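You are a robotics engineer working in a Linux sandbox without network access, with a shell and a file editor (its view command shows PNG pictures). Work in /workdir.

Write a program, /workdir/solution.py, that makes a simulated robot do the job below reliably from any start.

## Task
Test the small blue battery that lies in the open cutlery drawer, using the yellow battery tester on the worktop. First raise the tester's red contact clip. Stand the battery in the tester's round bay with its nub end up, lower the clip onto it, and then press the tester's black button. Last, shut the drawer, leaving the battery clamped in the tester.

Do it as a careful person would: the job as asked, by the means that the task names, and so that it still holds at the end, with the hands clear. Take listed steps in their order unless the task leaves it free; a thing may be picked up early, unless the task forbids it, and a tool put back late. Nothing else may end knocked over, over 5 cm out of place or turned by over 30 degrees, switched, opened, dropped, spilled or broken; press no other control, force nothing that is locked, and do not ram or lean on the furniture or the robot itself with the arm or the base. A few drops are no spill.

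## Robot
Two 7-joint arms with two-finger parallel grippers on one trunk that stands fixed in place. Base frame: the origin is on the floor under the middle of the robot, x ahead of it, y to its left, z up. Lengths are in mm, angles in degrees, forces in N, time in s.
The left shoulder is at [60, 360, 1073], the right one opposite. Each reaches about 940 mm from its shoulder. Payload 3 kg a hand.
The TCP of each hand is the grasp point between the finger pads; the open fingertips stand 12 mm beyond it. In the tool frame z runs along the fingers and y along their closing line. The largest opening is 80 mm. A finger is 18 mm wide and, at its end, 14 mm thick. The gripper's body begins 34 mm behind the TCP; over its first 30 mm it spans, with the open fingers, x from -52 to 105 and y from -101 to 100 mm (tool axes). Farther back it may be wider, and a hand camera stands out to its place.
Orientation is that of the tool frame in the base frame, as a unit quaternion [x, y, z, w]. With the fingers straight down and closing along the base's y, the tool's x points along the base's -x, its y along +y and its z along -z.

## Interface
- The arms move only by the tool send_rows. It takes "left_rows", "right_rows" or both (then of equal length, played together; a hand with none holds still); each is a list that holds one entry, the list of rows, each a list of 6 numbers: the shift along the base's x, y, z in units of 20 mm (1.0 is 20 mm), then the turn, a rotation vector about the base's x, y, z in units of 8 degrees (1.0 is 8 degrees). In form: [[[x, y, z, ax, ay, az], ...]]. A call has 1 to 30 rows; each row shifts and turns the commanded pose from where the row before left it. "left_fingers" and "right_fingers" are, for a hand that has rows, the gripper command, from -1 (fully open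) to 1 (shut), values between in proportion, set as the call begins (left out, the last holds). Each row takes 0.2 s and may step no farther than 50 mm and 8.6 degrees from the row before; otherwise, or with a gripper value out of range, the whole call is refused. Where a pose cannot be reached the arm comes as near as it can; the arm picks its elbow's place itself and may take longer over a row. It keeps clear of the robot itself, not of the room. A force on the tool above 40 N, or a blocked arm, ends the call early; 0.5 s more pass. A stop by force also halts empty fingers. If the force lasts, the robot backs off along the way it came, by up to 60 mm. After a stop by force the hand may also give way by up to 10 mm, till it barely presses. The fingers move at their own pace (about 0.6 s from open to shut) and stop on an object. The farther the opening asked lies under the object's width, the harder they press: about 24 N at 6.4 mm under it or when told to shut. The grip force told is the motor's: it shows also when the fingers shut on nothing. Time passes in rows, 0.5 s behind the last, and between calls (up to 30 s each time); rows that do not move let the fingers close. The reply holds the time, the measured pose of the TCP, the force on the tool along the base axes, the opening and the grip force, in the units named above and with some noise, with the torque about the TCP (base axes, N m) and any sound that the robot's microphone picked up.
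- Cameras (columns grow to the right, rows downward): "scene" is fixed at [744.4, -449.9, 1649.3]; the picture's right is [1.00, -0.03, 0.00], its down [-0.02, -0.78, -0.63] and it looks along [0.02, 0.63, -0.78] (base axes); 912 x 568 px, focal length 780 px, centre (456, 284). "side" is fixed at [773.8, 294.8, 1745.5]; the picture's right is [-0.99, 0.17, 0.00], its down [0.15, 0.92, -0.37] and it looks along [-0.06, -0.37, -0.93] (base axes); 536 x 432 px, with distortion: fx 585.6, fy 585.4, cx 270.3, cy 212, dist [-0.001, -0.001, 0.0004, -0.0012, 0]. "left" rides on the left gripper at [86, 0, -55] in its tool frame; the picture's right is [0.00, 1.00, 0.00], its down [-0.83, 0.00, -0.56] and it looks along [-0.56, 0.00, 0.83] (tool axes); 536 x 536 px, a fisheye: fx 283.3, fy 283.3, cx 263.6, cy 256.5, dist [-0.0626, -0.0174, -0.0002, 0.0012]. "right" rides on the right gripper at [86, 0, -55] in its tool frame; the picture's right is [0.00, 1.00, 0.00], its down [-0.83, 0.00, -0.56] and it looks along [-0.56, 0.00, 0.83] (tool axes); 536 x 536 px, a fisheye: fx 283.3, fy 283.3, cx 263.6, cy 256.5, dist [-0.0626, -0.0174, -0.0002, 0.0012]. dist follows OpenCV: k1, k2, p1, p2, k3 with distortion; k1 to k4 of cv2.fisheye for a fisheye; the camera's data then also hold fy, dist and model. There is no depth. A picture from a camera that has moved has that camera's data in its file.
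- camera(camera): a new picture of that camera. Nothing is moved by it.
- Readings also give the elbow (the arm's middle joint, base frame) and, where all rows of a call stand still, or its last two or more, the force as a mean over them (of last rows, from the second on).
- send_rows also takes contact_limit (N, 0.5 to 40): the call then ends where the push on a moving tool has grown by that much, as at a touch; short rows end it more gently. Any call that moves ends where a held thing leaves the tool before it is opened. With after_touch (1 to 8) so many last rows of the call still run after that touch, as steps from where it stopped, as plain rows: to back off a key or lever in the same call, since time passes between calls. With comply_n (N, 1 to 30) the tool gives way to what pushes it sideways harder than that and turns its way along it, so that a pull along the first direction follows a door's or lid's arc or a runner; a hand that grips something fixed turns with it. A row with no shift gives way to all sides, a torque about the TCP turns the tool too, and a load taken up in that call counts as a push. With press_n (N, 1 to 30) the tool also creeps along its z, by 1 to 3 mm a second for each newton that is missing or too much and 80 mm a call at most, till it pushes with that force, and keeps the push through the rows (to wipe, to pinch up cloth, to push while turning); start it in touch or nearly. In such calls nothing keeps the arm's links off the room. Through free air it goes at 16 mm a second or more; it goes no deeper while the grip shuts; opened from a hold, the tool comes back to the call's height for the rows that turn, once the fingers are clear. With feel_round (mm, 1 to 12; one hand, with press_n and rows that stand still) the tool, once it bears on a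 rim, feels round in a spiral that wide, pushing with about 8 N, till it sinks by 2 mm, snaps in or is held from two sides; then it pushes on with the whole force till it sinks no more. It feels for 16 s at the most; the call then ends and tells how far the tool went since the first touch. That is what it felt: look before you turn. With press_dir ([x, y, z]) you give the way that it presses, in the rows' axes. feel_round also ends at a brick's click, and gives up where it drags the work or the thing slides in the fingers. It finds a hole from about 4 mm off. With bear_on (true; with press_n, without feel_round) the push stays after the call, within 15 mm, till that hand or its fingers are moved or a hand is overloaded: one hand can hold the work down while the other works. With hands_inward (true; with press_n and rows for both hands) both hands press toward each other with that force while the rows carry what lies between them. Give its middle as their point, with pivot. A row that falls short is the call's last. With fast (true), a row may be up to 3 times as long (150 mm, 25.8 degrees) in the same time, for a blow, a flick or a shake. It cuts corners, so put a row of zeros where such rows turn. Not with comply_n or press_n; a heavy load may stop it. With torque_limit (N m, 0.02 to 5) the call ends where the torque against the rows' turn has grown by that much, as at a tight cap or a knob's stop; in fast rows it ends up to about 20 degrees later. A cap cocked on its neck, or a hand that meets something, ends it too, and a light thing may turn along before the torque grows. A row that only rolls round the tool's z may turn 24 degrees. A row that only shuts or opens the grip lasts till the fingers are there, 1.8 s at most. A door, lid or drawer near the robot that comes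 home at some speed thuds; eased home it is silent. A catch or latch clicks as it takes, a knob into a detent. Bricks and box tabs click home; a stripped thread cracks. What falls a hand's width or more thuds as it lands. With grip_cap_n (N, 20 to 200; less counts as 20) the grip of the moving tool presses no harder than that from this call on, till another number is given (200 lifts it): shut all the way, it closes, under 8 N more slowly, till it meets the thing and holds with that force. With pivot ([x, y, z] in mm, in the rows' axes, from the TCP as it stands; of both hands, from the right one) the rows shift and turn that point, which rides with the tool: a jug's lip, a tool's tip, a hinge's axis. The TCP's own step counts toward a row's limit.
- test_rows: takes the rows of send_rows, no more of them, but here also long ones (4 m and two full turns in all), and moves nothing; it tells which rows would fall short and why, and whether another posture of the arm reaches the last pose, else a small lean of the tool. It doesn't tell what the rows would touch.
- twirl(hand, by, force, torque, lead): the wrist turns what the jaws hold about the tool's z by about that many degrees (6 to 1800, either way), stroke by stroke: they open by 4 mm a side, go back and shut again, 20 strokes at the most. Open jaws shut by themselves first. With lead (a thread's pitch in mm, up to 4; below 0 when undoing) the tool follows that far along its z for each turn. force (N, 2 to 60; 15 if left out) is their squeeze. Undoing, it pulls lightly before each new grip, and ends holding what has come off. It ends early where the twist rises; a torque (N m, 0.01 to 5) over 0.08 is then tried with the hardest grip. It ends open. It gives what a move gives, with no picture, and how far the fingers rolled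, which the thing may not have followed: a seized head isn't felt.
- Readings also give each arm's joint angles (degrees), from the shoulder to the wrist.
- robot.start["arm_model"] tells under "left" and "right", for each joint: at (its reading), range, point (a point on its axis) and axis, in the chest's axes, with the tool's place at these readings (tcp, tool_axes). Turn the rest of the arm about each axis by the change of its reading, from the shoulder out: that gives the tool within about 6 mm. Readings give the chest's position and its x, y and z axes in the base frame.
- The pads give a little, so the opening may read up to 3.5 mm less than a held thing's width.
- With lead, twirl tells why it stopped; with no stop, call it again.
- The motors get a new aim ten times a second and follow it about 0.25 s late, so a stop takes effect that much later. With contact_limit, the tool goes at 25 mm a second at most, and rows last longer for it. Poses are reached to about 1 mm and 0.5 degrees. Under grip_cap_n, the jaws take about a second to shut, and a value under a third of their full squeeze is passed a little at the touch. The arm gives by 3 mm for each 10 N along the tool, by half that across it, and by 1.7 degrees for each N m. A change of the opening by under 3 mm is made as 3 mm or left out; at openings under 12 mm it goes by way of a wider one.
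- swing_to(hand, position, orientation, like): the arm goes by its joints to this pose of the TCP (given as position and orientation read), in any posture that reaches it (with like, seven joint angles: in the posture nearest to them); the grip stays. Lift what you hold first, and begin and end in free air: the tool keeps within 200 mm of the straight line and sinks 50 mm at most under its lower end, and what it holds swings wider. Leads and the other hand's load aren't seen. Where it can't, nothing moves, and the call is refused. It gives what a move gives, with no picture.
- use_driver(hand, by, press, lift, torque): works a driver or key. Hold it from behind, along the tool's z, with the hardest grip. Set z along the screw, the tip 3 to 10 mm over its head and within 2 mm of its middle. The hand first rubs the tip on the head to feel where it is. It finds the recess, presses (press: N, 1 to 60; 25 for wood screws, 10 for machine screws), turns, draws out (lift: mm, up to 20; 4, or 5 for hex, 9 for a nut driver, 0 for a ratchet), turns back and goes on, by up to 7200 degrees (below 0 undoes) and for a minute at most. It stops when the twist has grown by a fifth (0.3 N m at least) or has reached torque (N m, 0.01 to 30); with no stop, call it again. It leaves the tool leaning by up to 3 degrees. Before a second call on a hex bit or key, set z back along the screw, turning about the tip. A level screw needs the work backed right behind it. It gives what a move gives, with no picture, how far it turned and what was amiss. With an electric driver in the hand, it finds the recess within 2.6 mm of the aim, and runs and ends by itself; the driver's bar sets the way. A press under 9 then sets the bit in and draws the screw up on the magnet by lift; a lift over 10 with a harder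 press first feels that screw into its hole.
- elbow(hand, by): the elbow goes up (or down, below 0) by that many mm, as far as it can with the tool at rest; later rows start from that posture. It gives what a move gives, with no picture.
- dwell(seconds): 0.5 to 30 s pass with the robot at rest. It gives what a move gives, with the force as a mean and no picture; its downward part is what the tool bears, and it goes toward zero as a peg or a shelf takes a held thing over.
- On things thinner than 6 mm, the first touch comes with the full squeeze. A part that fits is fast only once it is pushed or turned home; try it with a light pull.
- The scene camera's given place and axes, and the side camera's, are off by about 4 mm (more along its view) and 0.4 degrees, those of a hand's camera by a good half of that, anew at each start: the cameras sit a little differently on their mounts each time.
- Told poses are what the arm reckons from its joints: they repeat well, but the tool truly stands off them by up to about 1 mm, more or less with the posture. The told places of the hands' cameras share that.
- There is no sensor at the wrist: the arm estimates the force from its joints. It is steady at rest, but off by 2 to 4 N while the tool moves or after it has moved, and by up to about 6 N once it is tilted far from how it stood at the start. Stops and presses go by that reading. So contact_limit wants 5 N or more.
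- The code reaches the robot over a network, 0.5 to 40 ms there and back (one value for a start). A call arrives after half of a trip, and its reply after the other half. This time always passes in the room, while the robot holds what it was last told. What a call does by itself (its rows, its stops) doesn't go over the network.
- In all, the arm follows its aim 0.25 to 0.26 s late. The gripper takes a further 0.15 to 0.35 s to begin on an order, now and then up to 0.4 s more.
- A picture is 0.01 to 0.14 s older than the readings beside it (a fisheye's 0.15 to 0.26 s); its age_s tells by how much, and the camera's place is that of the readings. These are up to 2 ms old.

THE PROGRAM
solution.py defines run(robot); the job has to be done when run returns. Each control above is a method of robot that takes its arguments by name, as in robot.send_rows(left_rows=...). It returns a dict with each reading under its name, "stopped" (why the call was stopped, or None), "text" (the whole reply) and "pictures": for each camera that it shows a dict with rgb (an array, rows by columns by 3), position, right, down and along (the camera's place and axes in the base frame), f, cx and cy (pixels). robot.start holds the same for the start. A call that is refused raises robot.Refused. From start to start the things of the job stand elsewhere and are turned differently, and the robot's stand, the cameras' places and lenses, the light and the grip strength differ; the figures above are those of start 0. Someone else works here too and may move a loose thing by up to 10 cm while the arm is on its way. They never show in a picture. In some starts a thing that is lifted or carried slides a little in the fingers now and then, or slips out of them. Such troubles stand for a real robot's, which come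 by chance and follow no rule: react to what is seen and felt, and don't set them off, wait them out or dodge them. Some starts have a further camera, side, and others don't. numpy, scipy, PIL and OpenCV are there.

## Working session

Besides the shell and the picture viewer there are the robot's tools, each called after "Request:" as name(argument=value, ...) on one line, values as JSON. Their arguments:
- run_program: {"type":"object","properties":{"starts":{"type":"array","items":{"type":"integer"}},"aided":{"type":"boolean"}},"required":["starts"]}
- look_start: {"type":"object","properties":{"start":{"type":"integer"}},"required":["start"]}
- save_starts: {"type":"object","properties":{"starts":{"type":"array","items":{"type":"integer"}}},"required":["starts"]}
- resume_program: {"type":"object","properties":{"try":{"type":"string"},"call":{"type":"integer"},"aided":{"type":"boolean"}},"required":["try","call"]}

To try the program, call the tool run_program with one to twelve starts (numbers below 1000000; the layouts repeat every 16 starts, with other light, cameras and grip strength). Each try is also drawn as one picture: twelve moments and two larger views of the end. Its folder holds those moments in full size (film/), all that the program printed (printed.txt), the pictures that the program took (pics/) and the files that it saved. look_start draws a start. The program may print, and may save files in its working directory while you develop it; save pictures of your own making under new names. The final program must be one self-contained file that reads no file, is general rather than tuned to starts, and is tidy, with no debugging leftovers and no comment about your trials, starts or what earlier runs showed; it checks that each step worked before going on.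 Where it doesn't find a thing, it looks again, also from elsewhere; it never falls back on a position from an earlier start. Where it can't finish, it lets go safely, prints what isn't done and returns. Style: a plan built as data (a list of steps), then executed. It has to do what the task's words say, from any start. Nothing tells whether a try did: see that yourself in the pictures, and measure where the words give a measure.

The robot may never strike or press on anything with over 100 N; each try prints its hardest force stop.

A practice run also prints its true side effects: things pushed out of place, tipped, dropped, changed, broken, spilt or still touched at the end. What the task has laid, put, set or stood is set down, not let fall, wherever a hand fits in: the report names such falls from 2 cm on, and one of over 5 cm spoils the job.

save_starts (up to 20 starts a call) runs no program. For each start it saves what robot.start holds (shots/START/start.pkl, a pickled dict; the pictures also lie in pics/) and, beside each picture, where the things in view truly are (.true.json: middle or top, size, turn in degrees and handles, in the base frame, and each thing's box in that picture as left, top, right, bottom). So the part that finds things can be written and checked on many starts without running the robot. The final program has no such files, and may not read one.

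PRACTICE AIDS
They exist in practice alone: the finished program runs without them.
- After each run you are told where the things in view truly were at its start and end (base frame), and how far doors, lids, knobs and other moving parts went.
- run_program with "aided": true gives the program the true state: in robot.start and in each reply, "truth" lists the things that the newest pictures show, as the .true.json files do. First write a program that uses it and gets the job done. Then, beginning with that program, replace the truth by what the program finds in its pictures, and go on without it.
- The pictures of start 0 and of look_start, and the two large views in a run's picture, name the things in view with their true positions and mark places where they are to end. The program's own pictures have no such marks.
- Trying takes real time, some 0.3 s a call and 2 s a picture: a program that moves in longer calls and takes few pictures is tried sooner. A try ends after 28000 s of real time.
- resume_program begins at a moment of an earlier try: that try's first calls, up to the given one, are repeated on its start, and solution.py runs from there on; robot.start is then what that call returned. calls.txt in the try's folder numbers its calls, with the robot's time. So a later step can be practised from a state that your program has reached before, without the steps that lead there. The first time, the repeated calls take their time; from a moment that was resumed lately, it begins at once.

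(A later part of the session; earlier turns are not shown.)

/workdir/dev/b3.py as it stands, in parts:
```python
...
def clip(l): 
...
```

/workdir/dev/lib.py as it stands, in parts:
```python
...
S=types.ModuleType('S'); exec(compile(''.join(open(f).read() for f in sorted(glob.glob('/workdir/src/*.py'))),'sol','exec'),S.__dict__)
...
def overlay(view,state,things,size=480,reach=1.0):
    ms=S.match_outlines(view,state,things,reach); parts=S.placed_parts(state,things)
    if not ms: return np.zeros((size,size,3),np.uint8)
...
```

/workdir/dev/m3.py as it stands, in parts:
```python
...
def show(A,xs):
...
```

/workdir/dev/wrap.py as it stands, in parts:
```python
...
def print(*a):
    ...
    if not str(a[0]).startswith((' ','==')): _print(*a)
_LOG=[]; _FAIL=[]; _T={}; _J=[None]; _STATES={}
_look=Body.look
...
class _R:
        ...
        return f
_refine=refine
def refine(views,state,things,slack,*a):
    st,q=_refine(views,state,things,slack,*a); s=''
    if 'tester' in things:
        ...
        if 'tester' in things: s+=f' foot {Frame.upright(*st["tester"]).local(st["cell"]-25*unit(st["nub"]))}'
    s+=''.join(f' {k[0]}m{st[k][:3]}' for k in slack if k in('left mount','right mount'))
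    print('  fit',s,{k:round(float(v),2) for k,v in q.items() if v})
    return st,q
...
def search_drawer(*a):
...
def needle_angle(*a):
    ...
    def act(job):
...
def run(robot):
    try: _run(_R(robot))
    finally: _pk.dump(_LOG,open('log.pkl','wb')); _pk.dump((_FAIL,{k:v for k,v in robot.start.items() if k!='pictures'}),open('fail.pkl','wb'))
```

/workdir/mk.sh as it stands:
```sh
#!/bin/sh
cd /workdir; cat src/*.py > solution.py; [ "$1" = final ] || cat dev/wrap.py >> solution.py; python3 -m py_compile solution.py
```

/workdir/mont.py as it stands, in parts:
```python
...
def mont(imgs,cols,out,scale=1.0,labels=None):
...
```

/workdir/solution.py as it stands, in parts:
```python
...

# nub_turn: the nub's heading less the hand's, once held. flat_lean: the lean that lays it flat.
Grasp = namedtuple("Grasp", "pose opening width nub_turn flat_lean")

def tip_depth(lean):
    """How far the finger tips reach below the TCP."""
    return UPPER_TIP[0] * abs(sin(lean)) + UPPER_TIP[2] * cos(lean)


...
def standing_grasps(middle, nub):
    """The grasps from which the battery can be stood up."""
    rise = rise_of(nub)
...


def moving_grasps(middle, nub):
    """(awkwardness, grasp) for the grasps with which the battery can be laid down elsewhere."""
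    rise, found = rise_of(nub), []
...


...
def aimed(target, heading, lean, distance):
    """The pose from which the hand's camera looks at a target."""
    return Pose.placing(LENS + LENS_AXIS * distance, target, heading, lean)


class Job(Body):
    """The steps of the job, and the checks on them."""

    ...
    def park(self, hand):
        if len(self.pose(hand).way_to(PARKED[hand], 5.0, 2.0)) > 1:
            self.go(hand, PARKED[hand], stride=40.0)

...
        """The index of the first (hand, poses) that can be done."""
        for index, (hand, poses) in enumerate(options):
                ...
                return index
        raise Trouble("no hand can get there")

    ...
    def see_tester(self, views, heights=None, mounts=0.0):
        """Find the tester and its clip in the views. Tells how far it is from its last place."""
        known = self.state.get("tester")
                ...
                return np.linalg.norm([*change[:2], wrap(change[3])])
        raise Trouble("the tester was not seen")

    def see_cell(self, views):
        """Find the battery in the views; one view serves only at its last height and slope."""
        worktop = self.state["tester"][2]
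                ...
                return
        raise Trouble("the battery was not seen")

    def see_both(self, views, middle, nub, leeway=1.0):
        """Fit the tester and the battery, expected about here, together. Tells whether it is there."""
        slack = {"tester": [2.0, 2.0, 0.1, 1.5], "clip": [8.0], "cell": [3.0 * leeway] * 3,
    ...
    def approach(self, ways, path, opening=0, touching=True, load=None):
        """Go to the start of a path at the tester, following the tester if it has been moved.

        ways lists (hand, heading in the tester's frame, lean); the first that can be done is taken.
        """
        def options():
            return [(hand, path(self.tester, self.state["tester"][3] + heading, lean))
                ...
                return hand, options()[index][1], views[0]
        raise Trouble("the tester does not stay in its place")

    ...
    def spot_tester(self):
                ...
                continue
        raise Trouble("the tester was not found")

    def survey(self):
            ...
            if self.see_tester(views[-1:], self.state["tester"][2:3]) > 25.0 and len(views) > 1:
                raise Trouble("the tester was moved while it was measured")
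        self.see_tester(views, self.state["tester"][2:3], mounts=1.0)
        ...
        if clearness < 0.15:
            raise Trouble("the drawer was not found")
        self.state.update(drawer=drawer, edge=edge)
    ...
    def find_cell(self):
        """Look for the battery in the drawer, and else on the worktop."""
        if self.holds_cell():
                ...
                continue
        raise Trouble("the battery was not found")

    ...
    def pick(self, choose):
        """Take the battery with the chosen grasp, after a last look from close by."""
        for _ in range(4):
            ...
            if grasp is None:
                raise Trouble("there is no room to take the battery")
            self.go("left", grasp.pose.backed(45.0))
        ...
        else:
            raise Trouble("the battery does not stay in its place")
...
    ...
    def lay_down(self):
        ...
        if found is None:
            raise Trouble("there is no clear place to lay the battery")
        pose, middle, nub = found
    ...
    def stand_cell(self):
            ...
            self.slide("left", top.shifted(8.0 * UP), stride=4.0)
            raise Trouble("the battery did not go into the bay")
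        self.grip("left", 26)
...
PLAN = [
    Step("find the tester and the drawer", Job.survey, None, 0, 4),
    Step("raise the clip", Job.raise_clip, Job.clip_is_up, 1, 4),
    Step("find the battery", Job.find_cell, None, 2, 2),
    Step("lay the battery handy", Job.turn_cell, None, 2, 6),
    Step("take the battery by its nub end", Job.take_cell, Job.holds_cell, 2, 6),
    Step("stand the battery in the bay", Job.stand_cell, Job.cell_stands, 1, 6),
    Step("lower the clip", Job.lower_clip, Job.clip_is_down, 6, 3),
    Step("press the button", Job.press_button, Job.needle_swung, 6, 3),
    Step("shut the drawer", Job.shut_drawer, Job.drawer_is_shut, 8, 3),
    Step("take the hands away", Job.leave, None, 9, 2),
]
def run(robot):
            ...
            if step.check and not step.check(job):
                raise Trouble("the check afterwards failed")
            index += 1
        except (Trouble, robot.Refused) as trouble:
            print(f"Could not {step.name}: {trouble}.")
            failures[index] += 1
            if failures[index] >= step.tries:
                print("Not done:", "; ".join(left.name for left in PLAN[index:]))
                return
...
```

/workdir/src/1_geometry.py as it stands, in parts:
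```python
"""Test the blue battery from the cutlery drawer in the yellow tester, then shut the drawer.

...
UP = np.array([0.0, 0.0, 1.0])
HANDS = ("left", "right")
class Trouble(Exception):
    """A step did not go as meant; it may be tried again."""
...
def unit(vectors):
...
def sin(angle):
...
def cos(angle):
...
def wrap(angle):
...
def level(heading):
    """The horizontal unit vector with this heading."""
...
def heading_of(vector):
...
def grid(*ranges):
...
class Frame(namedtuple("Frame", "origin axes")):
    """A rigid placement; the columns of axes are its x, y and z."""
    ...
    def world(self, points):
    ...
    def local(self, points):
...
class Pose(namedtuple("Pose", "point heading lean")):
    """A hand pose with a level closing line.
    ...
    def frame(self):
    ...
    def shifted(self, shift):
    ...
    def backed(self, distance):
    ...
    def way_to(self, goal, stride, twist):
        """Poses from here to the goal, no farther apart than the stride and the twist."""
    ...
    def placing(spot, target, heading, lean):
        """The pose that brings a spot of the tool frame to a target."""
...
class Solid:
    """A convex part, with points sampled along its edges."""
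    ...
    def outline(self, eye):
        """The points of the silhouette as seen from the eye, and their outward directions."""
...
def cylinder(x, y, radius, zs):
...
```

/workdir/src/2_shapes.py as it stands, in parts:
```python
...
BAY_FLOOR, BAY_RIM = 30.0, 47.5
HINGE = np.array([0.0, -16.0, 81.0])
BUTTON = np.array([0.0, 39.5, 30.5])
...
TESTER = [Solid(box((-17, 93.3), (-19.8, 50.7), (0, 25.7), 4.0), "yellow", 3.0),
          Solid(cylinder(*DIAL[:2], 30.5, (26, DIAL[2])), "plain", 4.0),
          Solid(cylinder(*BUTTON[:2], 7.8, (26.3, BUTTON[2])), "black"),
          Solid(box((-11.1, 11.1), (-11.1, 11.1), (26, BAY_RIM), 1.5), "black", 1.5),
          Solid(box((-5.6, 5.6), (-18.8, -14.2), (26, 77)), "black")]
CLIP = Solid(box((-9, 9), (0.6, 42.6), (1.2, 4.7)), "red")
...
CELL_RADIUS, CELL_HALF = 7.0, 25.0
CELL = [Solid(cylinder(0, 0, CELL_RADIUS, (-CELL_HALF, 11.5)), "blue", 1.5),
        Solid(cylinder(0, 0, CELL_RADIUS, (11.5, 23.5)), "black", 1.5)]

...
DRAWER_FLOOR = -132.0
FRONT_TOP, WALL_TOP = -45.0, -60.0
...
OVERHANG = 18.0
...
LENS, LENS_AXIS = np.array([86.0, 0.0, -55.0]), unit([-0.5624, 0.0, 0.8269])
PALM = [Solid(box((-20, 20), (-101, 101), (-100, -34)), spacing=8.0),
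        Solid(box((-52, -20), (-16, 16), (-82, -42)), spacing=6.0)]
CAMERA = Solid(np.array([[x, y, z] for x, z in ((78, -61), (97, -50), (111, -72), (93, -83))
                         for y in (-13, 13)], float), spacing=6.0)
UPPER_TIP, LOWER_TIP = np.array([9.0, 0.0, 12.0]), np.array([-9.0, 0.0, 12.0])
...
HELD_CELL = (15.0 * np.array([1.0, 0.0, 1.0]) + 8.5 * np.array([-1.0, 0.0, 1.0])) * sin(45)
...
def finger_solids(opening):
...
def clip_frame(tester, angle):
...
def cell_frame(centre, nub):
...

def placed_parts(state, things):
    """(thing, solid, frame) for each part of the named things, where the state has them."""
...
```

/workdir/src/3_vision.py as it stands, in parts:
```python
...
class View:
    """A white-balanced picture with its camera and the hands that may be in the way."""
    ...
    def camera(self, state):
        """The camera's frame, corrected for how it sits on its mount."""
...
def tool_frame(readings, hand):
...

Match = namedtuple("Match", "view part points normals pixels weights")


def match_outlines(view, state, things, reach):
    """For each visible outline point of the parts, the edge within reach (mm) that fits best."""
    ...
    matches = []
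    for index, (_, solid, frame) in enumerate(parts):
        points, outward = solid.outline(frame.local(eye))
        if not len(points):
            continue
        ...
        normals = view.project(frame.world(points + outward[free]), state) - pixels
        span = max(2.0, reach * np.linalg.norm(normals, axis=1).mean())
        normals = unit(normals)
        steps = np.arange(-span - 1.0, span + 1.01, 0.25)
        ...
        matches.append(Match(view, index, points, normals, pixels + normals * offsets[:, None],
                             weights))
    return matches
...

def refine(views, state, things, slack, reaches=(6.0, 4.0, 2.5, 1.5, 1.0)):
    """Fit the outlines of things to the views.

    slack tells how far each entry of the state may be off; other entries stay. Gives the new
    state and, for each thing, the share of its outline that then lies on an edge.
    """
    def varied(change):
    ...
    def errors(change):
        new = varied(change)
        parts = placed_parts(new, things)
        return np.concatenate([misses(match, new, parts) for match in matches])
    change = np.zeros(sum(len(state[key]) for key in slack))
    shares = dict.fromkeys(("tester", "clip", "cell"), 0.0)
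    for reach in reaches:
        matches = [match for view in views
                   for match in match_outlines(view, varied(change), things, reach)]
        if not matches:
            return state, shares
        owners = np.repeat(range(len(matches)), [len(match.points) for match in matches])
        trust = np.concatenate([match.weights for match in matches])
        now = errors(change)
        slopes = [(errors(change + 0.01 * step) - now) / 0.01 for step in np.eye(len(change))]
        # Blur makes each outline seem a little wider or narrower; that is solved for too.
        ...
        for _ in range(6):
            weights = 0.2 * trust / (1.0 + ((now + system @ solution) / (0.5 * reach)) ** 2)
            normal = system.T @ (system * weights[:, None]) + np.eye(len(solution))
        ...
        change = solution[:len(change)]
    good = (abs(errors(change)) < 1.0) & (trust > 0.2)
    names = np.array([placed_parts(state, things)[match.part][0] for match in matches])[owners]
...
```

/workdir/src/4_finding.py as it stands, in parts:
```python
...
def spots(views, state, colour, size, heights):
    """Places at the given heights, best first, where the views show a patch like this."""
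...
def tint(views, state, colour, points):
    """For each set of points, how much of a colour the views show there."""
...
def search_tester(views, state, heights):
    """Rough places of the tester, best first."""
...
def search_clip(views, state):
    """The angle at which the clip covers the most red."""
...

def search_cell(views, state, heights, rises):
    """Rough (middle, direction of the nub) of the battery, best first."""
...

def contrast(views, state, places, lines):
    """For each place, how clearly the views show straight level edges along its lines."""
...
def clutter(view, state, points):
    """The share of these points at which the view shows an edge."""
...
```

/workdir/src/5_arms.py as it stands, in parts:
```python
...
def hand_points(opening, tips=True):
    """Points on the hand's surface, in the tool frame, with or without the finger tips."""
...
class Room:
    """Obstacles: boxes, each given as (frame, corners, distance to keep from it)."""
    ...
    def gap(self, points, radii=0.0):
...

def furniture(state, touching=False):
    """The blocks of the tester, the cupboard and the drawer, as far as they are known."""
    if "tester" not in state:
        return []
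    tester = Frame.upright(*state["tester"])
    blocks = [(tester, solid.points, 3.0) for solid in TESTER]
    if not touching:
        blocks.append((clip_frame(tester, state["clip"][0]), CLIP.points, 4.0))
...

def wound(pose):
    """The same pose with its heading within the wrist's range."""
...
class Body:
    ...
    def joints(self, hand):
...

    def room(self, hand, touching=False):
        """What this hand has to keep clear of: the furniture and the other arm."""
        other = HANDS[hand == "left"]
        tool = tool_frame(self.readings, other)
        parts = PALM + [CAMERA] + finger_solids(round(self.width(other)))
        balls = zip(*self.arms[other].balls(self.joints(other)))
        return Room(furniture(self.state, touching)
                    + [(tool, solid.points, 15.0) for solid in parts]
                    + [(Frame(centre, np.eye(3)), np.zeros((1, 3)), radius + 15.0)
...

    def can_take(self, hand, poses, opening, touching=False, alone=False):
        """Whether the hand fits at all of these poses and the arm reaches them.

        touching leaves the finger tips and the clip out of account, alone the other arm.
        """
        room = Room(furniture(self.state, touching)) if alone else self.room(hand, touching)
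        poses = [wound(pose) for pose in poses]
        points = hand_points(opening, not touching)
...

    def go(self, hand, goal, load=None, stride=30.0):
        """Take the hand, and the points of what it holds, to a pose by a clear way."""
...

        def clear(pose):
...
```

View /workdir/v/a.png

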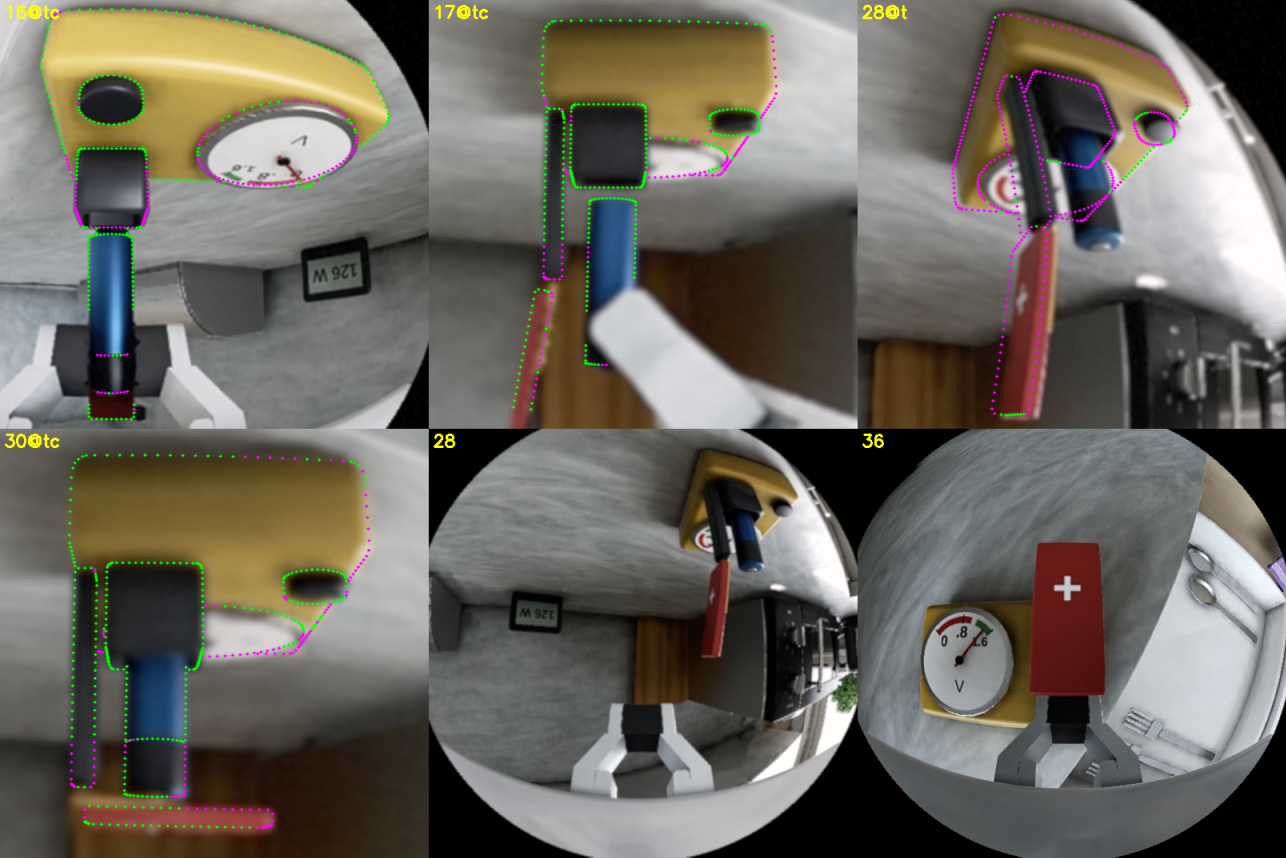

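```bash
cd /workdir; python3 - <<'E'
import re
s=open('src/2_shapes.py').read()
a=s.index("def placed_parts")
s=s[:a]+'''def placed_parts(state):
    """(name, solid, frame) for each part of the tester and the battery, where the state has them."""
    tester = Frame.upright(*state["tester"])
    parts = [("tester", solid, tester) for solid in TESTER]
    parts.append(("clip", CLIP, clip_frame(tester, state["clip"][0])))
    if "cell" in state:
        cell = cell_frame(state["cell"], state["nub"])
        parts += [("cell", CELL_BODY, cell), ("band", CELL_BAND, cell)]
    return parts


'''
s=s.replace('''CELL = [Solid(cylinder(0, 0, CELL_RADIUS, (-CELL_HALF, 11.5)), "blue", 1.5),
        Solid(cylinder(0, 0, CELL_RADIUS, (11.5, 23.5)), "black", 1.5)]''','''CELL_BODY = Solid(cylinder(0, 0, CELL_RADIUS, (-CELL_HALF, 11.5)), "blue", 1.5)
CELL_BAND = Solid(cylinder(0, 0, CELL_RADIUS, (11.5, 23.5)), "black", 1.5)''')
open('src/2_shapes.py','w').write(s)

s=open('src/3_vision.py').read()
s=s.replace('"view part points normals pixels weights"','"view part points normals pixels weights scale"')
s=s.replace("def match_outlines(view, state, things, reach):","def match_outlines(view, state, names, reach):").replace("placed_parts(state, things)","placed_parts(state)").replace("placed_parts(new, things)","placed_parts(new)")
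s=s.replace('''    for index, (_, solid, frame) in enumerate(parts):
        points, outward = solid.outline(frame.local(eye))
        if not len(points):''','''    for index, (name, solid, frame) in enumerate(parts):
        points, outward = solid.outline(frame.local(eye))
        if name not in names or not len(points):''')
s=s.replace('''        span = max(2.0, reach * np.linalg.norm(normals, axis=1).mean())
''','''        scale = np.linalg.norm(normals, axis=1).mean()
        span = max(2.0, reach * scale)
''').replace("                             weights))","                             weights, scale))")
s=s.replace('''def refine(views, state, things, slack, reaches=(6.0, 4.0, 2.5, 1.5, 1.0)):
    """Fit the outlines of things to the views.

    slack tells how far each entry of the state may be off; other entries stay. Gives the new
    state and, for each thing, the share of its outline that then lies on an edge.''','''def refine(views, state, slack, reaches=(6.0, 4.0, 2.5, 1.5, 1.2)):
    """Fit the outlines of the tester, the battery or both to the views.

    slack tells how far each entry of the state may be off; other entries stay. Gives the new
    state and, for each kind of part, the share of its outline that then lies on an edge.''')
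s=s.replace('''    shares = dict.fromkeys(("tester", "clip", "cell"), 0.0)
''','''    names = ["tester", "clip"] * ("tester" in slack) + ["cell", "band"] * ("cell" in slack)
''').replace("varied(change), things, reach)","varied(change), names, reach)").replace("return state, shares","return state, dict.fromkeys(names, 0.0)")
s=s.replace('''        now = errors(change)
''','''        grain = np.array([max(1.0, 0.6 * match.scale) for match in matches])[owners]
        now = errors(change)
''').replace('''            weights = 0.2 * trust / (1.0 + ((now + system @ solution) / (0.5 * reach)) ** 2)''','''            misfit = (now + system @ solution) / (0.5 * reach * grain)
            weights = 0.2 * trust / grain ** 2 / (1.0 + misfit ** 2)''')
a=s.index("    good = (abs(errors")
s=s[:a]+'''    good = (abs(errors(change)) < grain) & (trust > 0.2)
    kinds = np.array([placed_parts(state)[match.part][0] for match in matches])[owners]
    return varied(change), {name: good[kinds == name].sum() / max((kinds == name).sum(), 15)
                            for name in names}


'''
open('src/3_vision.py','w').write(s)

s=open('src/4_finding.py').read()
a=s.index("def search_cell("); b=s.index("def contrast(")
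s=s[:a]+'''def cell_tint(views, state, colour, middles, nubs, probes):
    """The tint at probes (sideways, towards the camera, towards the nub) of batteries so placed."""
    total = 0.0
    for view in views:
        aside = unit(np.cross(nubs, view.camera(state).origin - middles))
        axes = np.stack([aside, np.cross(aside, nubs), nubs], axis=1)
        total += tint([view], state, colour, middles[:, None] + probes @ axes)
    return total / len(views)


ON_BAND = grid((-4, 4), (5.5,), (15, 21))


def search_cell(views, state, heights, rises):
    """Rough (middle, direction of the nub) of the battery, best first."""
    nubs = [level(heading) * cos(rise) + UP * sin(rise) for rise in rises
            for heading in range(0, 360, 20 if rise else 6)]
    shifts = grid((-4, -2, 0, 2, 4), (-4, -2, 0, 2, 4), (0,))
    nubs, shifts = np.repeat(nubs, len(shifts), axis=0), np.tile(shifts, (len(nubs), 1))
    found = []
    for spot in spots(views, state, "blue", 21.0, heights):
        middles = spot + shifts + 6.5 * nubs
        scores = sum(weight * cell_tint(views, state, colour, middles, nubs, probes)
                     for weight, colour, probes in (
                         (1.0, "blue", grid((-4.5, 4.5), (5,), (-23, -15, -7, 1, 9))),
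                         (-0.4, "blue", ON_BAND), (0.5, "black", ON_BAND),
                         (-0.4, "blue", grid((-10, 10), (0,), (-22, -8, 6))),
                         (-0.3, "black", grid((0,), (0,), (-38, 38)))))
        scores = scores - 0.1 * abs(nubs[:, 2]) - 0.002 * np.linalg.norm(shifts, axis=1)
        found.append((scores.max(), middles[scores.argmax()], nubs[scores.argmax()]))
    return [item[1:] for item in sorted(found, key=lambda item: -item[0])]


def band_fits(views, state):
    """Whether the battery stops being blue towards the end that is taken for its nub."""
    band, body = (cell_tint(views, state, "blue", state["cell"][None], unit(state["nub"])[None], probes)
                  for probes in (ON_BAND, ON_BAND - [0, 0, 16]))
    return band[0] < 0.6 * body[0]


'''+s[b:]
open('src/4_finding.py','w').write(s)

s=open('src/5_arms.py').read()
s=s.replace('''    def room(self, hand, touching=False):''','''    def room(self, hand):''').replace("return Room(furniture(self.state, touching)\n                    + [(tool","return Room(furniture(self.state) + [(tool")
s=s.replace('''touching=False, alone=False):
        """Whether the hand fits at all of these poses and the arm reaches them.

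        touching leaves the finger tips and the clip out of account, alone the other arm.
        """
        room = Room(furniture(self.state, touching)) if alone else self.room(hand, touching)
''','''touching=False):
        """Whether the hand fits at all of these poses and the arm reaches them.

        touching leaves the finger tips and the clip out of account.
        """
        room = Room(furniture(self.state, touching))
''')
s=s.replace('''
        def clear(pose):''','''        if ends[1][1] < -3.0:
            raise Trouble(f"something is where the {hand} hand has to go")

        def clear(pose):''')
open('src/5_arms.py','w').write(s)
E
cat > src/6_job.py <<'E'
# -------------------------------------------------------------------------------------- grasps

# nub_turn: the nub's heading less the hand's, once held. flat_lean: the lean that lays it flat.
Grasp = namedtuple("Grasp", "pose opening width nub_turn flat_lean")


def tip_depth(lean):
    """How far the finger tips reach below the TCP."""
    return UPPER_TIP[0] * abs(sin(lean)) + UPPER_TIP[2] * cos(lean)


def rise_of(nub):
    return np.degrees(np.arcsin(np.clip(unit(nub)[2], -1.0, 1.0)))


def standing_grasps(middle, nub):
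    """The grasps from which the battery can be stood up."""
    rise = rise_of(nub)
    ways = [(heading, -45.0) for heading in (-60.0, 0.0, -120.0, -180.0) if rise > 80.0]
    ways += [(heading_of(nub), 45.0 - rise)] * (-5.0 < rise <= 80.0)
    return [Grasp(Pose.placing(HELD_CELL, middle, *way), 26, 14.0, 0.0, 45.0) for way in ways]


def moving_grasps(middle, nub):
    """(awkwardness, grasp) for the grasps with which the battery can be laid down elsewhere."""
    rise, found = rise_of(nub), []
    ways = [(side, skew, along) for side in (0, 180) for skew, along in (
        (0, 0), (0, -8), (0, 8), (0, -16), (0, 16), (-12, 0), (12, 0), (-24, 0), (24, 0),
        (-36, 0), (36, 0))]
    if not rise:
        ways += [(side, skew, 0) for side in (-90, 90) for skew in (0, -8, 8)]
    for (side, skew, along), lean in product(ways, (0, -14, -27, -44, 15, 30, 45)):
        ends = abs(side) == 90
        pose = Pose.placing(np.array([-0.1 * lean, 0.0, 6.0]), middle + along * nub,
                            heading_of(nub) - side + skew, lean)
        if not rise:
            pose.point[2] = middle[2] - CELL_RADIUS + tip_depth(lean) + 0.5
        flat_lean = lean + rise * cos(side)
        opening = 66 if ends else round(26 + abs(skew) / 2.5)
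        if -28.0 <= flat_lean <= 46.0:
            found.append((abs(skew) / 8.0 + abs(along) / 12.0 + abs(lean) / 40.0 + 2.5 * ends,
                          Grasp(pose, opening, 50.0 if ends else 14.0, side, flat_lean)))
    return found


# ------------------------------------------------------------------------------------- the job

MOUNT_SLACK = np.array([2.0, 2.0, 2.0, 0.25, 0.25, 0.25])
IN_BAY = np.array([0.0, 0.0, BAY_FLOOR + CELL_HALF])
PARKED = {"left": Pose(np.array([560.0, 300.0, 1180.0]), 0.0, 0.0),
          "right": Pose(np.array([560.0, -340.0, 1180.0]), 0.0, 0.0)}


def aimed(target, heading, lean, distance):
    """The pose from which the hand's camera looks at a target."""
    return Pose.placing(LENS + LENS_AXIS * distance, target, heading, lean)


class Job(Body):
    """The steps of the job, and the checks on them."""

    def __init__(self, robot):
        super().__init__(robot)
        self.grasp = None
        self.failed_grasps = []
        self.drawer_views = []
        self.swing = 0.0
        self.drawer_gap = None

    @property
    def tester(self):
        return Frame.upright(*self.state["tester"])

    @property
    def drawer(self):
        return Frame.upright(*self.state["drawer"])

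    def park(self, hand):
        if len(self.pose(hand).way_to(PARKED[hand], 5.0, 2.0)) > 1:
            self.go(hand, PARKED[hand], stride=40.0)

    def first_possible(self, options, opening=0, touching=False):
        """The index of the first (hand, poses) that can be done."""
        for index, (hand, poses) in enumerate(options):
            if self.can_take(hand, poses, opening, touching):
                return index
        raise Trouble("no hand can get there")

    # ---- seeing

    def adopt(self, state, shares, mounts=()):
        """Take over a fit, but for a clip that was not seen and the mounts that are not named."""
        for key, value in state.items():
            if key.endswith("mount") and key.split()[0] not in mounts:
                continue
            if key == "clip" and "clip" in self.state and shares.get("clip", 0.0) < 0.35:
                continue
            self.state[key] = unit(value) if key == "nub" else value

    def see_tester(self, views, heights=None, calibrate=()):
        """Find the tester and its clip in the views. Tells how far it is from its last place."""
        known = self.state.get("tester")
        slack = {"tester": [8.0, 8.0, 0.0 if heights is None else 8.0, 6.0], "clip": [12.0]}
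        slack.update({view.name + " mount": MOUNT_SLACK * (1.0 if calibrate else 0.5)
                      for view in views})

        def places():
            if known is not None:
                yield known
            yield from search_tester(views, self.state, known[2:3] if heights is None else heights)

        for place in places():
            state = dict(self.state, tester=place)
            state["clip"] = np.array([search_clip(views, state)])
            state, shares = refine(views, state, slack, (10.0, 6.0, 4.0, 2.5, 1.5))
            if shares["tester"] > 0.48:
                self.adopt(state, shares, calibrate)
                change = state["tester"] - (place if known is None else known)
                return np.linalg.norm([*change[:2], wrap(change[3])])
        raise Trouble("the tester was not seen")

    def see_cell(self, views):
        """Find the battery in the views; one view serves only at its last height and slope."""
        worktop, free = self.state["tester"][2], float(len(views) > 1)
        rests = worktop + CELL_RADIUS + np.array([DRAWER_FLOOR, 0.0])
        if free:
            heights = worktop + np.arange(DRAWER_FLOOR + 3.0, 90.0, 4.0)
            guesses = search_cell(views, self.state, heights, (0, -30, 30, -60, 60, -89, 89))
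            guesses.append((self.tester.world(IN_BAY), UP))
        else:
            middle, nub = self.state["cell"], self.state["nub"]
            guesses = search_cell(views, self.state, [middle[2] - 6.5 * nub[2]], [rise_of(nub)])
        self.forget_cell()
        for middle, nub in guesses:
            state, shares = refine(views, dict(self.state, cell=middle, nub=nub),
                                   {"cell": [5.0, 5.0, 5.0 * free], "nub": [0.25, 0.25, 0.25 * free]})
            if free and abs(rise_of(state["nub"])) < 8.0:
                rest = rests[abs(rests - state["cell"][2]).argmin()]
                height = rest if abs(rest - state["cell"][2]) < 3.0 else state["cell"][2]
                state.update(cell=np.array([*state["cell"][:2], height]),
                             nub=level(heading_of(state["nub"])))
                state, shares = refine(views, state,
                                       {"cell": [3.0, 3.0, 0.0], "nub": [0.1, 0.1, 0.0]}, (2.5, 1.5))
            if shares["cell"] > 0.45 and band_fits(views, state):
                self.adopt(state, shares)
                return
        raise Trouble("the battery was not seen")

    def see_both(self, views, middle, nub):
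        """Fit the tester and the battery, expected about here, together."""
        slack = {"tester": [2.0, 2.0, 0.0, 1.5], "clip": [8.0], "cell": [3.0] * 3, "nub": [0.12] * 3}
        slack.update({view.name + " mount": 0.3 * MOUNT_SLACK for view in views})
        self.forget_cell()
        state, shares = refine(views, dict(self.state, cell=middle, nub=nub), slack)
        if shares["tester"] < 0.45 or shares["cell"] < 0.45 or not band_fits(views, state):
            raise Trouble("the battery was not seen where it should be")
        self.adopt(state, shares)

    def forget_cell(self):
        self.state.pop("cell", None)

    def approach(self, ways, path, opening=0, touching=True):
        """Go to the start of a path at the tester, following the tester if it has been moved.

        ways lists (hand, heading in the tester's frame, lean); the first that can be done is taken.
        Gives the hand, the path's poses and the view from its start.
        """
        def options():
            return [(hand, path(self.state["tester"][3] + heading, lean))
                    for hand, heading, lean in ways]

        for _ in range(4):
            index = self.first_possible(options(), opening, touching)
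            hand, poses = options()[index]
            self.park(other(hand))
            if self.grasp is None:
                self.go(hand, poses[0], opening=opening)
            else:
                self.go(hand, poses[0], load=self.load())
            views = self.look(hand)
            if self.see_tester(views) < 6.0:
                return hand, options()[index][1], views[0]
        raise Trouble("the tester does not stay in its place")

    def side_views(self):
        """Poses from which a hand's camera sees the bay and the clip from the side."""
        target, yaw = self.tester.world([0.0, 0.0, 65.0]), self.state["tester"][3]
        return [aimed(target, yaw + heading, lean, distance) for distance in (215.0, 280.0)
                for heading in (0, 20, -20, 40) for lean in (-48, -38)]

    def go_to_watch(self, hand):
        for pose in self.side_views():
            if self.can_take(hand, [pose], 0):
                try:
                    return self.go(hand, pose, opening=0)
                except Trouble:
                    continue
        raise Trouble(f"the {hand} hand cannot look at the bay")

    # ---- the survey

    def spot_tester(self):
        """Find the tester from afar: from where the hands stand, or else from other places."""
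        for shift in (None, (-40, -170, 60), (60, -80, 40), (-40, 60, 100)):
            if shift is not None:
                self.park("right")
                self.go("left", PARKED["left"].shifted(shift), opening=80)
            views = self.look(*self.cameras)
            try:
                self.see_tester(views, np.arange(600.0, 1100.0, 5.0))
                return views
            except Trouble:
                continue
        raise Trouble("the tester was not found")

    def survey(self):
        """Measure the tester, the left camera's mount and the drawer."""
        far_views = self.spot_tester()
        self.park("right")
        views = []
        for heading, lean in ((-60.0, -38.0), (0.0, -28.0), (110.0, 45.0)):
            middle = self.tester.world([25.0, 15.0, 35.0])
            options = [("left", [aimed(middle, heading, lean + more * np.sign(lean), distance)])
                       for more, distance in ((0, 180), (8, 200), (12, 250), (12, 320))]
            self.go("left", options[self.first_possible(options, 80)][1][0], opening=80)
            views += self.look("left")
            if self.see_tester(views[-1:], self.state["tester"][2:3]) > 20.0 and len(views) > 1:
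                raise Trouble("the tester was moved while it was measured")
        self.see_tester(views, self.state["tester"][2:3], calibrate=["left"])
        drawer, edge, clearness = search_drawer(far_views + views, self.state)
        if clearness < 0.15:
            raise Trouble("the drawer was not found")
        self.state.update(drawer=drawer, edge=edge)

    # ---- the clip

    def raise_clip(self):
        """Lift the clip from below with the tips of the shut fingers."""
        def path(heading, lean):
            arc = [HINGE + 31.0 * np.array([0.0, cos(a), sin(a)]) for a in range(-22, 104, 5)]
            return [Pose.placing(UPPER_TIP, self.tester.world(spot), heading, lean)
                    for spot in [arc[0] + [0, 40, 5], arc[0] + [0, 6, 0], *arc]]

        ways = [(hand, heading, 60.0) for heading in (90, 75, 105, 60, 120) for hand in HANDS]
        hand, poses, _ = self.approach(ways, path)
        self.slide(hand, poses[1])
        self.play(hand, poses[2:], contact_limit=10.0)
        self.slide(hand, self.pose(hand).shifted(70.0 * self.tester.axes[:, 1]))
        self.see_tester(self.look(hand))

    def clip_is_up(self):
        return self.state["clip"][0] > 93.0

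    def lower_clip(self):
        """Sweep the clip over from behind with the side of the shut fingers, and press it home."""
        def path(heading, lean):
            arc = [HINGE + [4.0, 30.0 * cos(a) - 14.0, 30.0 * sin(a)] for a in range(150, 17, -6)]
            return [Pose.placing(UPPER_TIP, self.tester.world(spot), heading, lean)
                    for spot in [arc[0] + 45.0 * UP, *arc]]

        ways = [(hand, heading, lean) for heading in (0, -12, 12, -25, 25) for lean in (-50, -40)
                for hand in HANDS[::-1]]
        hand, poses, _ = self.approach(ways, path)
        self.slide(hand, poses[1])
        if not self.play(hand, poses[2:], contact_limit=10.0):
            self.feel(hand, poses[-1].shifted(-12.0 * UP), 6.0, stride=1.0)
        self.slide(hand, self.pose(hand).shifted(25.0 * UP))
        self.go_to_watch(hand)
        views = self.look(hand)
        self.see_tester(views)
        self.see_both(views, self.tester.world(IN_BAY), UP)

    def clip_is_down(self):
        return self.state["clip"][0] < 7.0 and self.cell_stands()

    # ---- the battery

    def holds_cell(self):
        return self.grasp is not None and abs(self.width("left") - self.grasp.width) < 4.5

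    def load(self):
        """Points along the held battery."""
        along = Pose(0.0, 0.0, self.grasp.flat_lean).axes.T @ level(self.grasp.nub_turn)
        return np.array([0.0, 0.0, 8.0]) + np.outer(np.linspace(-40.0, 20.0, 7), along)

    def find_cell(self):
        """Look for the battery in the drawer, and else on the worktop."""
        self.park("right")
        if self.holds_cell():
            self.lay_down()
        self.grasp = None
        middle = self.state["edge"] / 2
        pairs = [[(middle, 70, DRAWER_FLOOR, 0, -3), (middle, -70, DRAWER_FLOOR, 0, -3)],
                 [(middle + 220, -70, 0, 0, -25), (middle + 220, 130, 0, 0, -25)],
                 [(middle, 0, DRAWER_FLOOR, 60, 25), (middle, 0, DRAWER_FLOOR, -70, 10)]]
        for pair in pairs:
            views = []
            for *spot, heading, lean in pair:
                self.go("left", aimed(self.drawer.world(spot), heading, lean, 330.0), opening=80)
                views += self.look("left")
            self.drawer_views = self.drawer_views or views
            try:
                return self.see_cell(views)
            except Trouble:
                continue
        raise Trouble("the battery was not found")

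    def possible(self, grasp):
        pose = wound(grasp.pose)
        fresh = all(len(pose.way_to(wound(old), 5.0, 10.0)) > 1 for old in self.failed_grasps)
        return fresh and self.can_take("left", [pose.backed(45.0), pose.backed(20.0), pose],
                                       grasp.opening)

    def standing_grasp(self):
        return next(filter(self.possible, standing_grasps(self.state["cell"], self.state["nub"])),
                    None)

    def moving_grasp(self):
        room = Room(furniture(self.state))

        def cost(item):
            awkwardness, grasp = item
            points = grasp.pose.frame.world(hand_points(grasp.opening, False))
            return awkwardness + max(0.0, 10.0 - room.gap(points)) / 3.0

        places = self.clear_places()
        grasps = sorted(moving_grasps(self.state["cell"], self.state["nub"]), key=cost)
        return next((grasp for _, grasp in grasps
                     if self.possible(grasp) and self.laying(grasp, places)), None)

    def clear_places(self):
        """(middle, heading) on the drawer's floor where the battery could be taken to stand it up."""
        places = []
        for heading, y in product((85.0, -90.0), range(-90, 91, 15)):
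            heading += self.state["drawer"][3]
            middle = self.drawer.world([self.state["edge"] / 2 + 8.0, y, DRAWER_FLOOR + CELL_RADIUS])
            floor = Frame.upright(*middle, heading).world(
                grid(range(-50, 101, 4), range(-36, 37, 4), (-CELL_RADIUS,)))
            mess = np.mean([clutter(view, self.state, floor) for view in self.drawer_views])
            places.append((mess + abs(y) / 3000.0 + 0.03 * (heading < 0), middle, heading))
        return [(middle, heading) for _, middle, heading in sorted(places, key=lambda p: p[0])[:6]
                if self.possible(standing_grasps(middle, level(heading))[0])]

    def laying(self, grasp, places):
        """The pose, and the place, for laying the battery down from this grasp."""
        for middle, heading in places:
            pose = Pose(middle + UP * (tip_depth(grasp.flat_lean) + 1.0 - CELL_RADIUS),
                        heading - grasp.nub_turn, grasp.flat_lean)
            if self.can_take("left", [pose.shifted(45.0 * UP), pose], grasp.opening):
                return pose, middle, heading
        return None

    def pick(self, choose):
        """Take the battery with the chosen grasp, after a last look from close by."""
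        for _ in range(4):
            grasp = choose()
            if grasp is None:
                raise Trouble("there is no room to take the battery")
            self.go("left", grasp.pose.backed(45.0), opening=grasp.opening)
            middle, nub = self.state["cell"], self.state["nub"]
            self.see_cell(self.look("left"))
            shift = self.state["cell"] - middle
            if np.linalg.norm(shift) < 4.0 and self.state["nub"] @ nub > cos(6.0):
                break
        else:
            raise Trouble("the battery does not stay in its place")
        pose = grasp.pose.shifted(shift)
        if self.state["nub"][2]:
            blocked = self.feel("left", pose, 7.0, stride=4.0)
        else:
            blocked = self.feel("left", pose.shifted(6.0 * UP), 7.0, stride=5.0)
            if not blocked and self.feel("left", pose.shifted(-7.0 * UP), 6.0, stride=1.0):
                blocked = self.pose("left").point[2] > pose.point[2] + 5.0
                self.slide("left", self.pose("left").shifted(0.7 * UP))
        if not blocked:
            self.grip("left", 0)
            self.grasp = grasp
        if not self.holds_cell():
            self.grasp = None
            self.failed_grasps.append(pose)
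            self.grip("left", grasp.opening)
        self.slide("left", pose.shifted(5.0 * UP).backed(25.0))
        if not self.holds_cell():
            raise Trouble("the fingers did not get hold of the battery")

    def lay_down(self):
        found = self.laying(self.grasp, self.clear_places())
        if found is None:
            raise Trouble("there is no clear place to lay the battery")
        pose, middle, heading = found
        self.go("left", pose.shifted(22.0 * UP), load=self.load())
        if self.feel("left", pose.shifted(-7.0 * UP), 6.0, stride=1.5) and not self.holds_cell():
            raise Trouble("the battery slipped out of the fingers")
        self.grip("left", self.grasp.opening)
        self.grasp = None
        self.state.update(cell=middle, nub=level(heading))
        self.slide("left", pose.shifted(40.0 * UP))

    def turn_cell(self):
        self.pick(self.moving_grasp)
        self.lay_down()

    def lies_handy(self):
        return self.cell_stands() or self.standing_grasp() is not None

    def take_cell(self):
        self.pick(self.standing_grasp)

    def stand_cell(self):
        """Line the battery up with the bay in both hands' cameras, and feel it in."""
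        held = [HELD_CELL, -unit([1.0, 0.0, 1.0])]

        def upright(heading, foot):
            """The pose that has the battery upright with its foot here in the tester's frame."""
            middle, nub = held
            return Pose.placing(middle - CELL_HALF * nub, self.tester.world(foot), heading,
                                np.degrees(np.arctan2(nub[0], -nub[2])))

        def path(heading, _):
            return [upright(heading, [0, 18, BAY_RIM + 18]), upright(heading, [0, 0, BAY_FLOOR])]

        def measure(views):
            """Note how the battery sits in the fingers. Gives its foot in the tester's frame."""
            tool = tool_frame(self.readings, "left")
            self.see_both(views, tool.world(held[0]), tool.axes @ held[1])
            held[:] = tool.local(self.state["cell"]), tool.axes.T @ self.state["nub"]
            return self.tester.local(self.state["cell"] - CELL_HALF * self.state["nub"])

        ways = [("left", heading, -45.0) for heading in (-90, -75, -60, -105, -45, -120)]
        _, poses, view = self.approach(ways, path, 26, touching=False)
        heading = poses[0].heading
        measure([view])
        if not self.can_take("left", path(heading, None), 26):
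            raise Trouble("the battery has slid too far in the fingers")
        self.go_to_watch("right")
        self.adopt(*refine(self.look("right"), self.state,
                           {"tester": [0.0] * 4, "right mount": MOUNT_SLACK}), mounts=["right"])
        for attempt in range(10):
            self.slide("left", upright(heading, [0, 0, BAY_RIM + (4.0 if attempt else 6.0)]), 4.0)
            foot = measure(self.look("left", "right"))
            top = self.pose("left")
            if (np.linalg.norm(foot[:2]) > 0.6 + 0.05 * attempt
                    or rise_of(self.state["nub"]) < 87.0):
                continue
            self.feel("left", top.shifted(UP * (BAY_FLOOR - 5.0 - foot[2])), 6.0, stride=1.0)
            if foot[2] - top.point[2] + self.pose("left").point[2] < BAY_FLOOR + 5.0:
                break
            self.slide("left", top, 4.0)
        else:
            raise Trouble("the battery did not go into the bay")
        self.grip("left", 26)
        self.grasp = None
        self.slide("left", self.pose("left").shifted(20.0 * UP - 45.0 * level(heading)))
        self.see_both(self.look("left", "right"), self.tester.world(IN_BAY), UP)

    def cell_stands(self):
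        return ("cell" in self.state and rise_of(self.state["nub"]) > 78.0 and not self.holds_cell()
                and np.linalg.norm(self.tester.local(self.state["cell"]) - IN_BAY) < 5.0)

    # ---- the button

    def press_button(self):
        """Press the button with the tips of the shut fingers, and watch the needle."""
        def path(heading, lean):
            return [Pose.placing(LOWER_TIP, self.tester.world(BUTTON + shift), heading, lean)
                    for shift in ([0, 20, 35], [0, 0, 6], [0, 0, -2])]

        ways = [(hand, heading, 45.0) for heading in (90, 70, 110, 50, 130) for hand in HANDS]
        hand, poses, view = self.approach(ways, path)
        rest = needle_angle(view, self.state)
        self.slide(hand, poses[1])
        if self.feel(hand, poses[2].shifted(-6.0 * UP), 7.0, stride=1.0):
            self.slide(hand, self.pose(hand).shifted(-3.0 * UP))
        self.swing = abs(needle_angle(self.look(hand)[0], self.state) - rest)
        self.slide(hand, poses[1].shifted(6.0 * UP))
        self.slide(hand, poses[0])

    def needle_swung(self):
        return self.swing > 12.0

    # ---- the drawer

    def shut_drawer(self):
        """Push the drawer's front home, leaning the hand out from under the worktop."""
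        home = self.state["edge"] + OVERHANG

        def push(x):
            lean = np.interp(home - x, (20.0, 300.0), (-68.0, -30.0))
            return Pose.placing(LOWER_TIP, self.drawer.world([x, 0.0, FRONT_TOP - 25.0]),
                                self.state["drawer"][3], lean)

        hands = HANDS if self.drawer.origin[1] < 0.0 else HANDS[::-1]
        hand = hands[self.first_possible([(hand, [push(-25.0)]) for hand in hands])]
        self.park(other(hand))
        self.go(hand, push(-25.0), opening=0)
        brisk = [*np.arange(-20.0, 20.0, 5.0), *np.arange(20.0, home - 70.0, 12.0),
                 *np.arange(max(20.0, home - 70.0), home - 30.0, 7.0)]
        gentle = np.arange(max(-20.0, home - 30.0), home + 20.0, 3.0)
        stopped = (self.play(hand, [push(x) for x in brisk if x < home - 30.0])
                   or self.play(hand, [push(x) for x in gentle], contact_limit=12.0))
        tip = self.drawer.local(tool_frame(self.readings, hand).world(LOWER_TIP))[0]
        self.drawer_gap = home - tip if stopped else None
        self.state.update(drawer=np.array([*self.drawer.world([tip, 0, 0]), self.state["drawer"][3]]),
                          edge=self.state["edge"] - tip)
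        self.slide(hand, self.pose(hand).shifted(-60.0 * self.drawer.axes[:, 0]))

    def drawer_is_shut(self):
        return self.drawer_gap is not None and self.drawer_gap < 10.0

    # ---- the end

    def leave(self):
        for hand in HANDS:
            self.park(hand)

    def let_go(self):
        """Put down what is held, where it belongs or else right below, and take the hands away."""
        if self.holds_cell():
            try:
                self.lay_down()
            except Trouble:
                self.feel("left", self.pose("left").shifted(-300.0 * UP), 6.0, stride=5.0)
                self.grip("left", self.width("left") + 12.0)
                self.slide("left", self.pose("left").backed(40.0))
        self.leave()


# ------------------------------------------------------------------------------------ the plan

# check: what must hold afterwards. unless: when the step is not needed. back: the step from which
# to go on after a failure. vital: whether the job ends here when all its tries have failed.
Step = namedtuple("Step", "name act check unless back tries vital",
                  defaults=(None, None, None, 3, True))

PLAN = [
    Step("find the tester and the drawer", Job.survey, tries=4),
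    Step("raise the clip", Job.raise_clip, Job.clip_is_up, unless=Job.clip_is_up, tries=4),
    Step("find the battery", Job.find_cell),
    Step("lay the battery handy", Job.turn_cell, unless=Job.lies_handy,
         back="find the battery", tries=7),
    Step("take the battery by its nub end", Job.take_cell, Job.holds_cell, unless=Job.cell_stands,
         back="find the battery", tries=7),
    Step("stand the battery in the bay", Job.stand_cell, Job.cell_stands, unless=Job.cell_stands,
         back="find the battery", tries=7),
    Step("lower the clip", Job.lower_clip, Job.clip_is_down, vital=False),
    Step("press the button", Job.press_button, Job.needle_swung, back="lower the clip", vital=False),
    Step("shut the drawer", Job.shut_drawer, Job.drawer_is_shut),
    Step("take the hands away", Job.leave),
]


def run(robot):
    job = Job(robot)
    names = [step.name for step in PLAN]
    failures = dict.fromkeys(names, 0)
    undone, index = [], 0
    while index < len(PLAN):
        step = PLAN[index]
        index += 1
        try:
            if not (step.unless and step.unless(job)):
                step.act(job)
                if step.check and not step.check(job):
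                    raise Trouble("the check afterwards failed")
        except (Trouble, robot.Refused) as trouble:
            print(f"Could not {step.name}: {trouble}.")
            failures[step.name] += 1
            if failures[step.name] < step.tries:
                index = names.index(step.back or step.name)
            elif step.vital:
                undone += names[index - 1:]
                break
            else:
                undone.append(step.name)
    if undone:
        try:
            job.let_go()
        except (Trouble, robot.Refused) as trouble:
            print(f"Could not take the hands away: {trouble}.")
    print("Not done: " + "; ".join(dict.fromkeys(undone)) + "." if undone else "Done.")
E
python3 - <<'E'
s=open('/workdir/src/5_arms.py').read()
s=s.replace('''def wound(pose):''','''def other(hand):
    return HANDS[hand == "left"]


def wound(pose):''')
s=s.replace('''        other = HANDS[hand == "left"]
        tool = tool_frame(self.readings, other)
        parts = PALM + [CAMERA] + finger_solids(round(self.width(other)))
        balls = zip(*self.arms[other].balls(self.joints(other)))
''','''        tool = tool_frame(self.readings, other(hand))
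        parts = PALM + [CAMERA] + finger_solids(round(self.width(other(hand))))
        balls = zip(*self.arms[other(hand)].balls(self.joints(other(hand))))
''')
a=s.index("    def go(self")
s=s[:a]+'''    def go(self, hand, goal, opening=None, load=None):
        """Take the hand to a pose by a clear way, with a new opening or the points of its load."""
        start, goal, room = self.pose(hand), wound(goal), self.room(hand)
        width = round(self.width(hand))
        narrowest = width if opening is None else min(width, opening)
        points = hand_points(narrowest)
        points = points if load is None else np.vstack([points, load])
        ends = [(pose.point, room.gap(pose.frame.world(points))) for pose in (start, goal)]
        if ends[1][1] < -3.0:
            raise Trouble(f"something is where the {hand} hand has to go")

        def clear(pose):
            needed = min(gap - 1.5 + 0.05 * np.linalg.norm(pose.point - end) for end, gap in ends)
            return room.gap(pose.frame.world(points)) >= min(needed, 10.0)

        for route in self.routes(start, goal):
            legs = [(a, b) for a, b in zip([start] + route, route)
                    if len(a.way_to(b, 0.5, 0.5)) > 1]
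            poses = [pose for a, b in legs for pose in a.way_to(b, 12.0, 4.0)]
            if (all(map(clear, poses))
                    and self.follows(hand, poses[::-2][::-1], self.joints(hand), room) is not None):
                break
        else:
            raise Trouble(f"there is no clear way for the {hand} hand")
        if narrowest < width:
            self.grip(hand, narrowest)
        for _, pose in legs:
            self.slide(hand, pose, 35.0 if load is None else 25.0)
        if opening is not None:
            self.grip(hand, opening)


'''
open('/workdir/src/5_arms.py','w').write(s)
s=open('/workdir/src/6_job.py').read()
s=s.replace("PARKED[hand], stride=40.0)","PARKED[hand])")
open('/workdir/src/6_job.py','w').write(s)
s=open('/workdir/dev/wrap.py').read()
s=s.replace("def refine(views,state,things,slack,*a):\n    st,q=_refine(views,state,things,slack,*a); s=''","def refine(views,state,slack,*a):\n    st,q=_refine(views,state,slack,*a); s=''; things=slack; _FITS.append(dict(pics=[v.idx for v in views],start=dict(state),end=dict(st),slack=slack,q=q))")
s=s.replace("_LOG=[];","_LOG=[]; _FITS=[];",1).replace("_refine=refine","def _lk(self,*c):\n    V=_look(self,*c)\n    for i,v in enumerate(V): v.idx=len(_LOG)-len(V)+i\n    return V\nBody.look=_lk\n_refine=refine")
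s=s.replace("print('  fit',s,","print('  fit',len(_FITS)-1,[v.idx for v in views],s,").replace("finally: _pk.dump(_LOG,open('log.pkl','wb'));","finally: _pk.dump(_LOG,open('log.pkl','wb')); _pk.dump(_FITS,open('fits.pkl','wb'));")
s=s.replace(""" if k in('left mount','right mount'))""",""" if k in('left mount','right mount') and slack[k][0]>1.5)""")
open('/workdir/dev/wrap.py','w').write(s)
s=open('/workdir/dev/lib.py').read()
s=s.replace("S.placed_parts(state,things)","S.placed_parts(state)")
open('/workdir/dev/lib.py','w').write(s)
E
cat > dev/show.py <<'E'
from lib import *
# show.py run idx... : pictures; fN = overlay(s) of fit N
d=glob.glob(f'/workdir/runs/{sys.argv[1]}*')[0]
L=pickle.load(open(d+'/log.pkl','rb')); F=pickle.load(open(d+'/fits.pkl','rb')); ims=[]; lab=[]
for a in sys.argv[2:]:
    if a[0]=='f':
        f=F[int(a[1:])]
        for i in f['pics']: l=L[i]; ims.append(overlay(S.View(l['cam'],l['pic'],l['state']),f['end'],list(f['q']),536,1.2)); lab.append(f'{a} {i}')
    else: ims.append(np.ascontiguousarray(L[int(a)]['pic']['rgb'][...,::-1][:536,:536])); lab.append(a)
mont(ims,min(3,len(ims)),'/workdir/v/a.png',.9 if len(ims)<4 else .75,lab)
E
./mk.sh
```

```text
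(no output)
```

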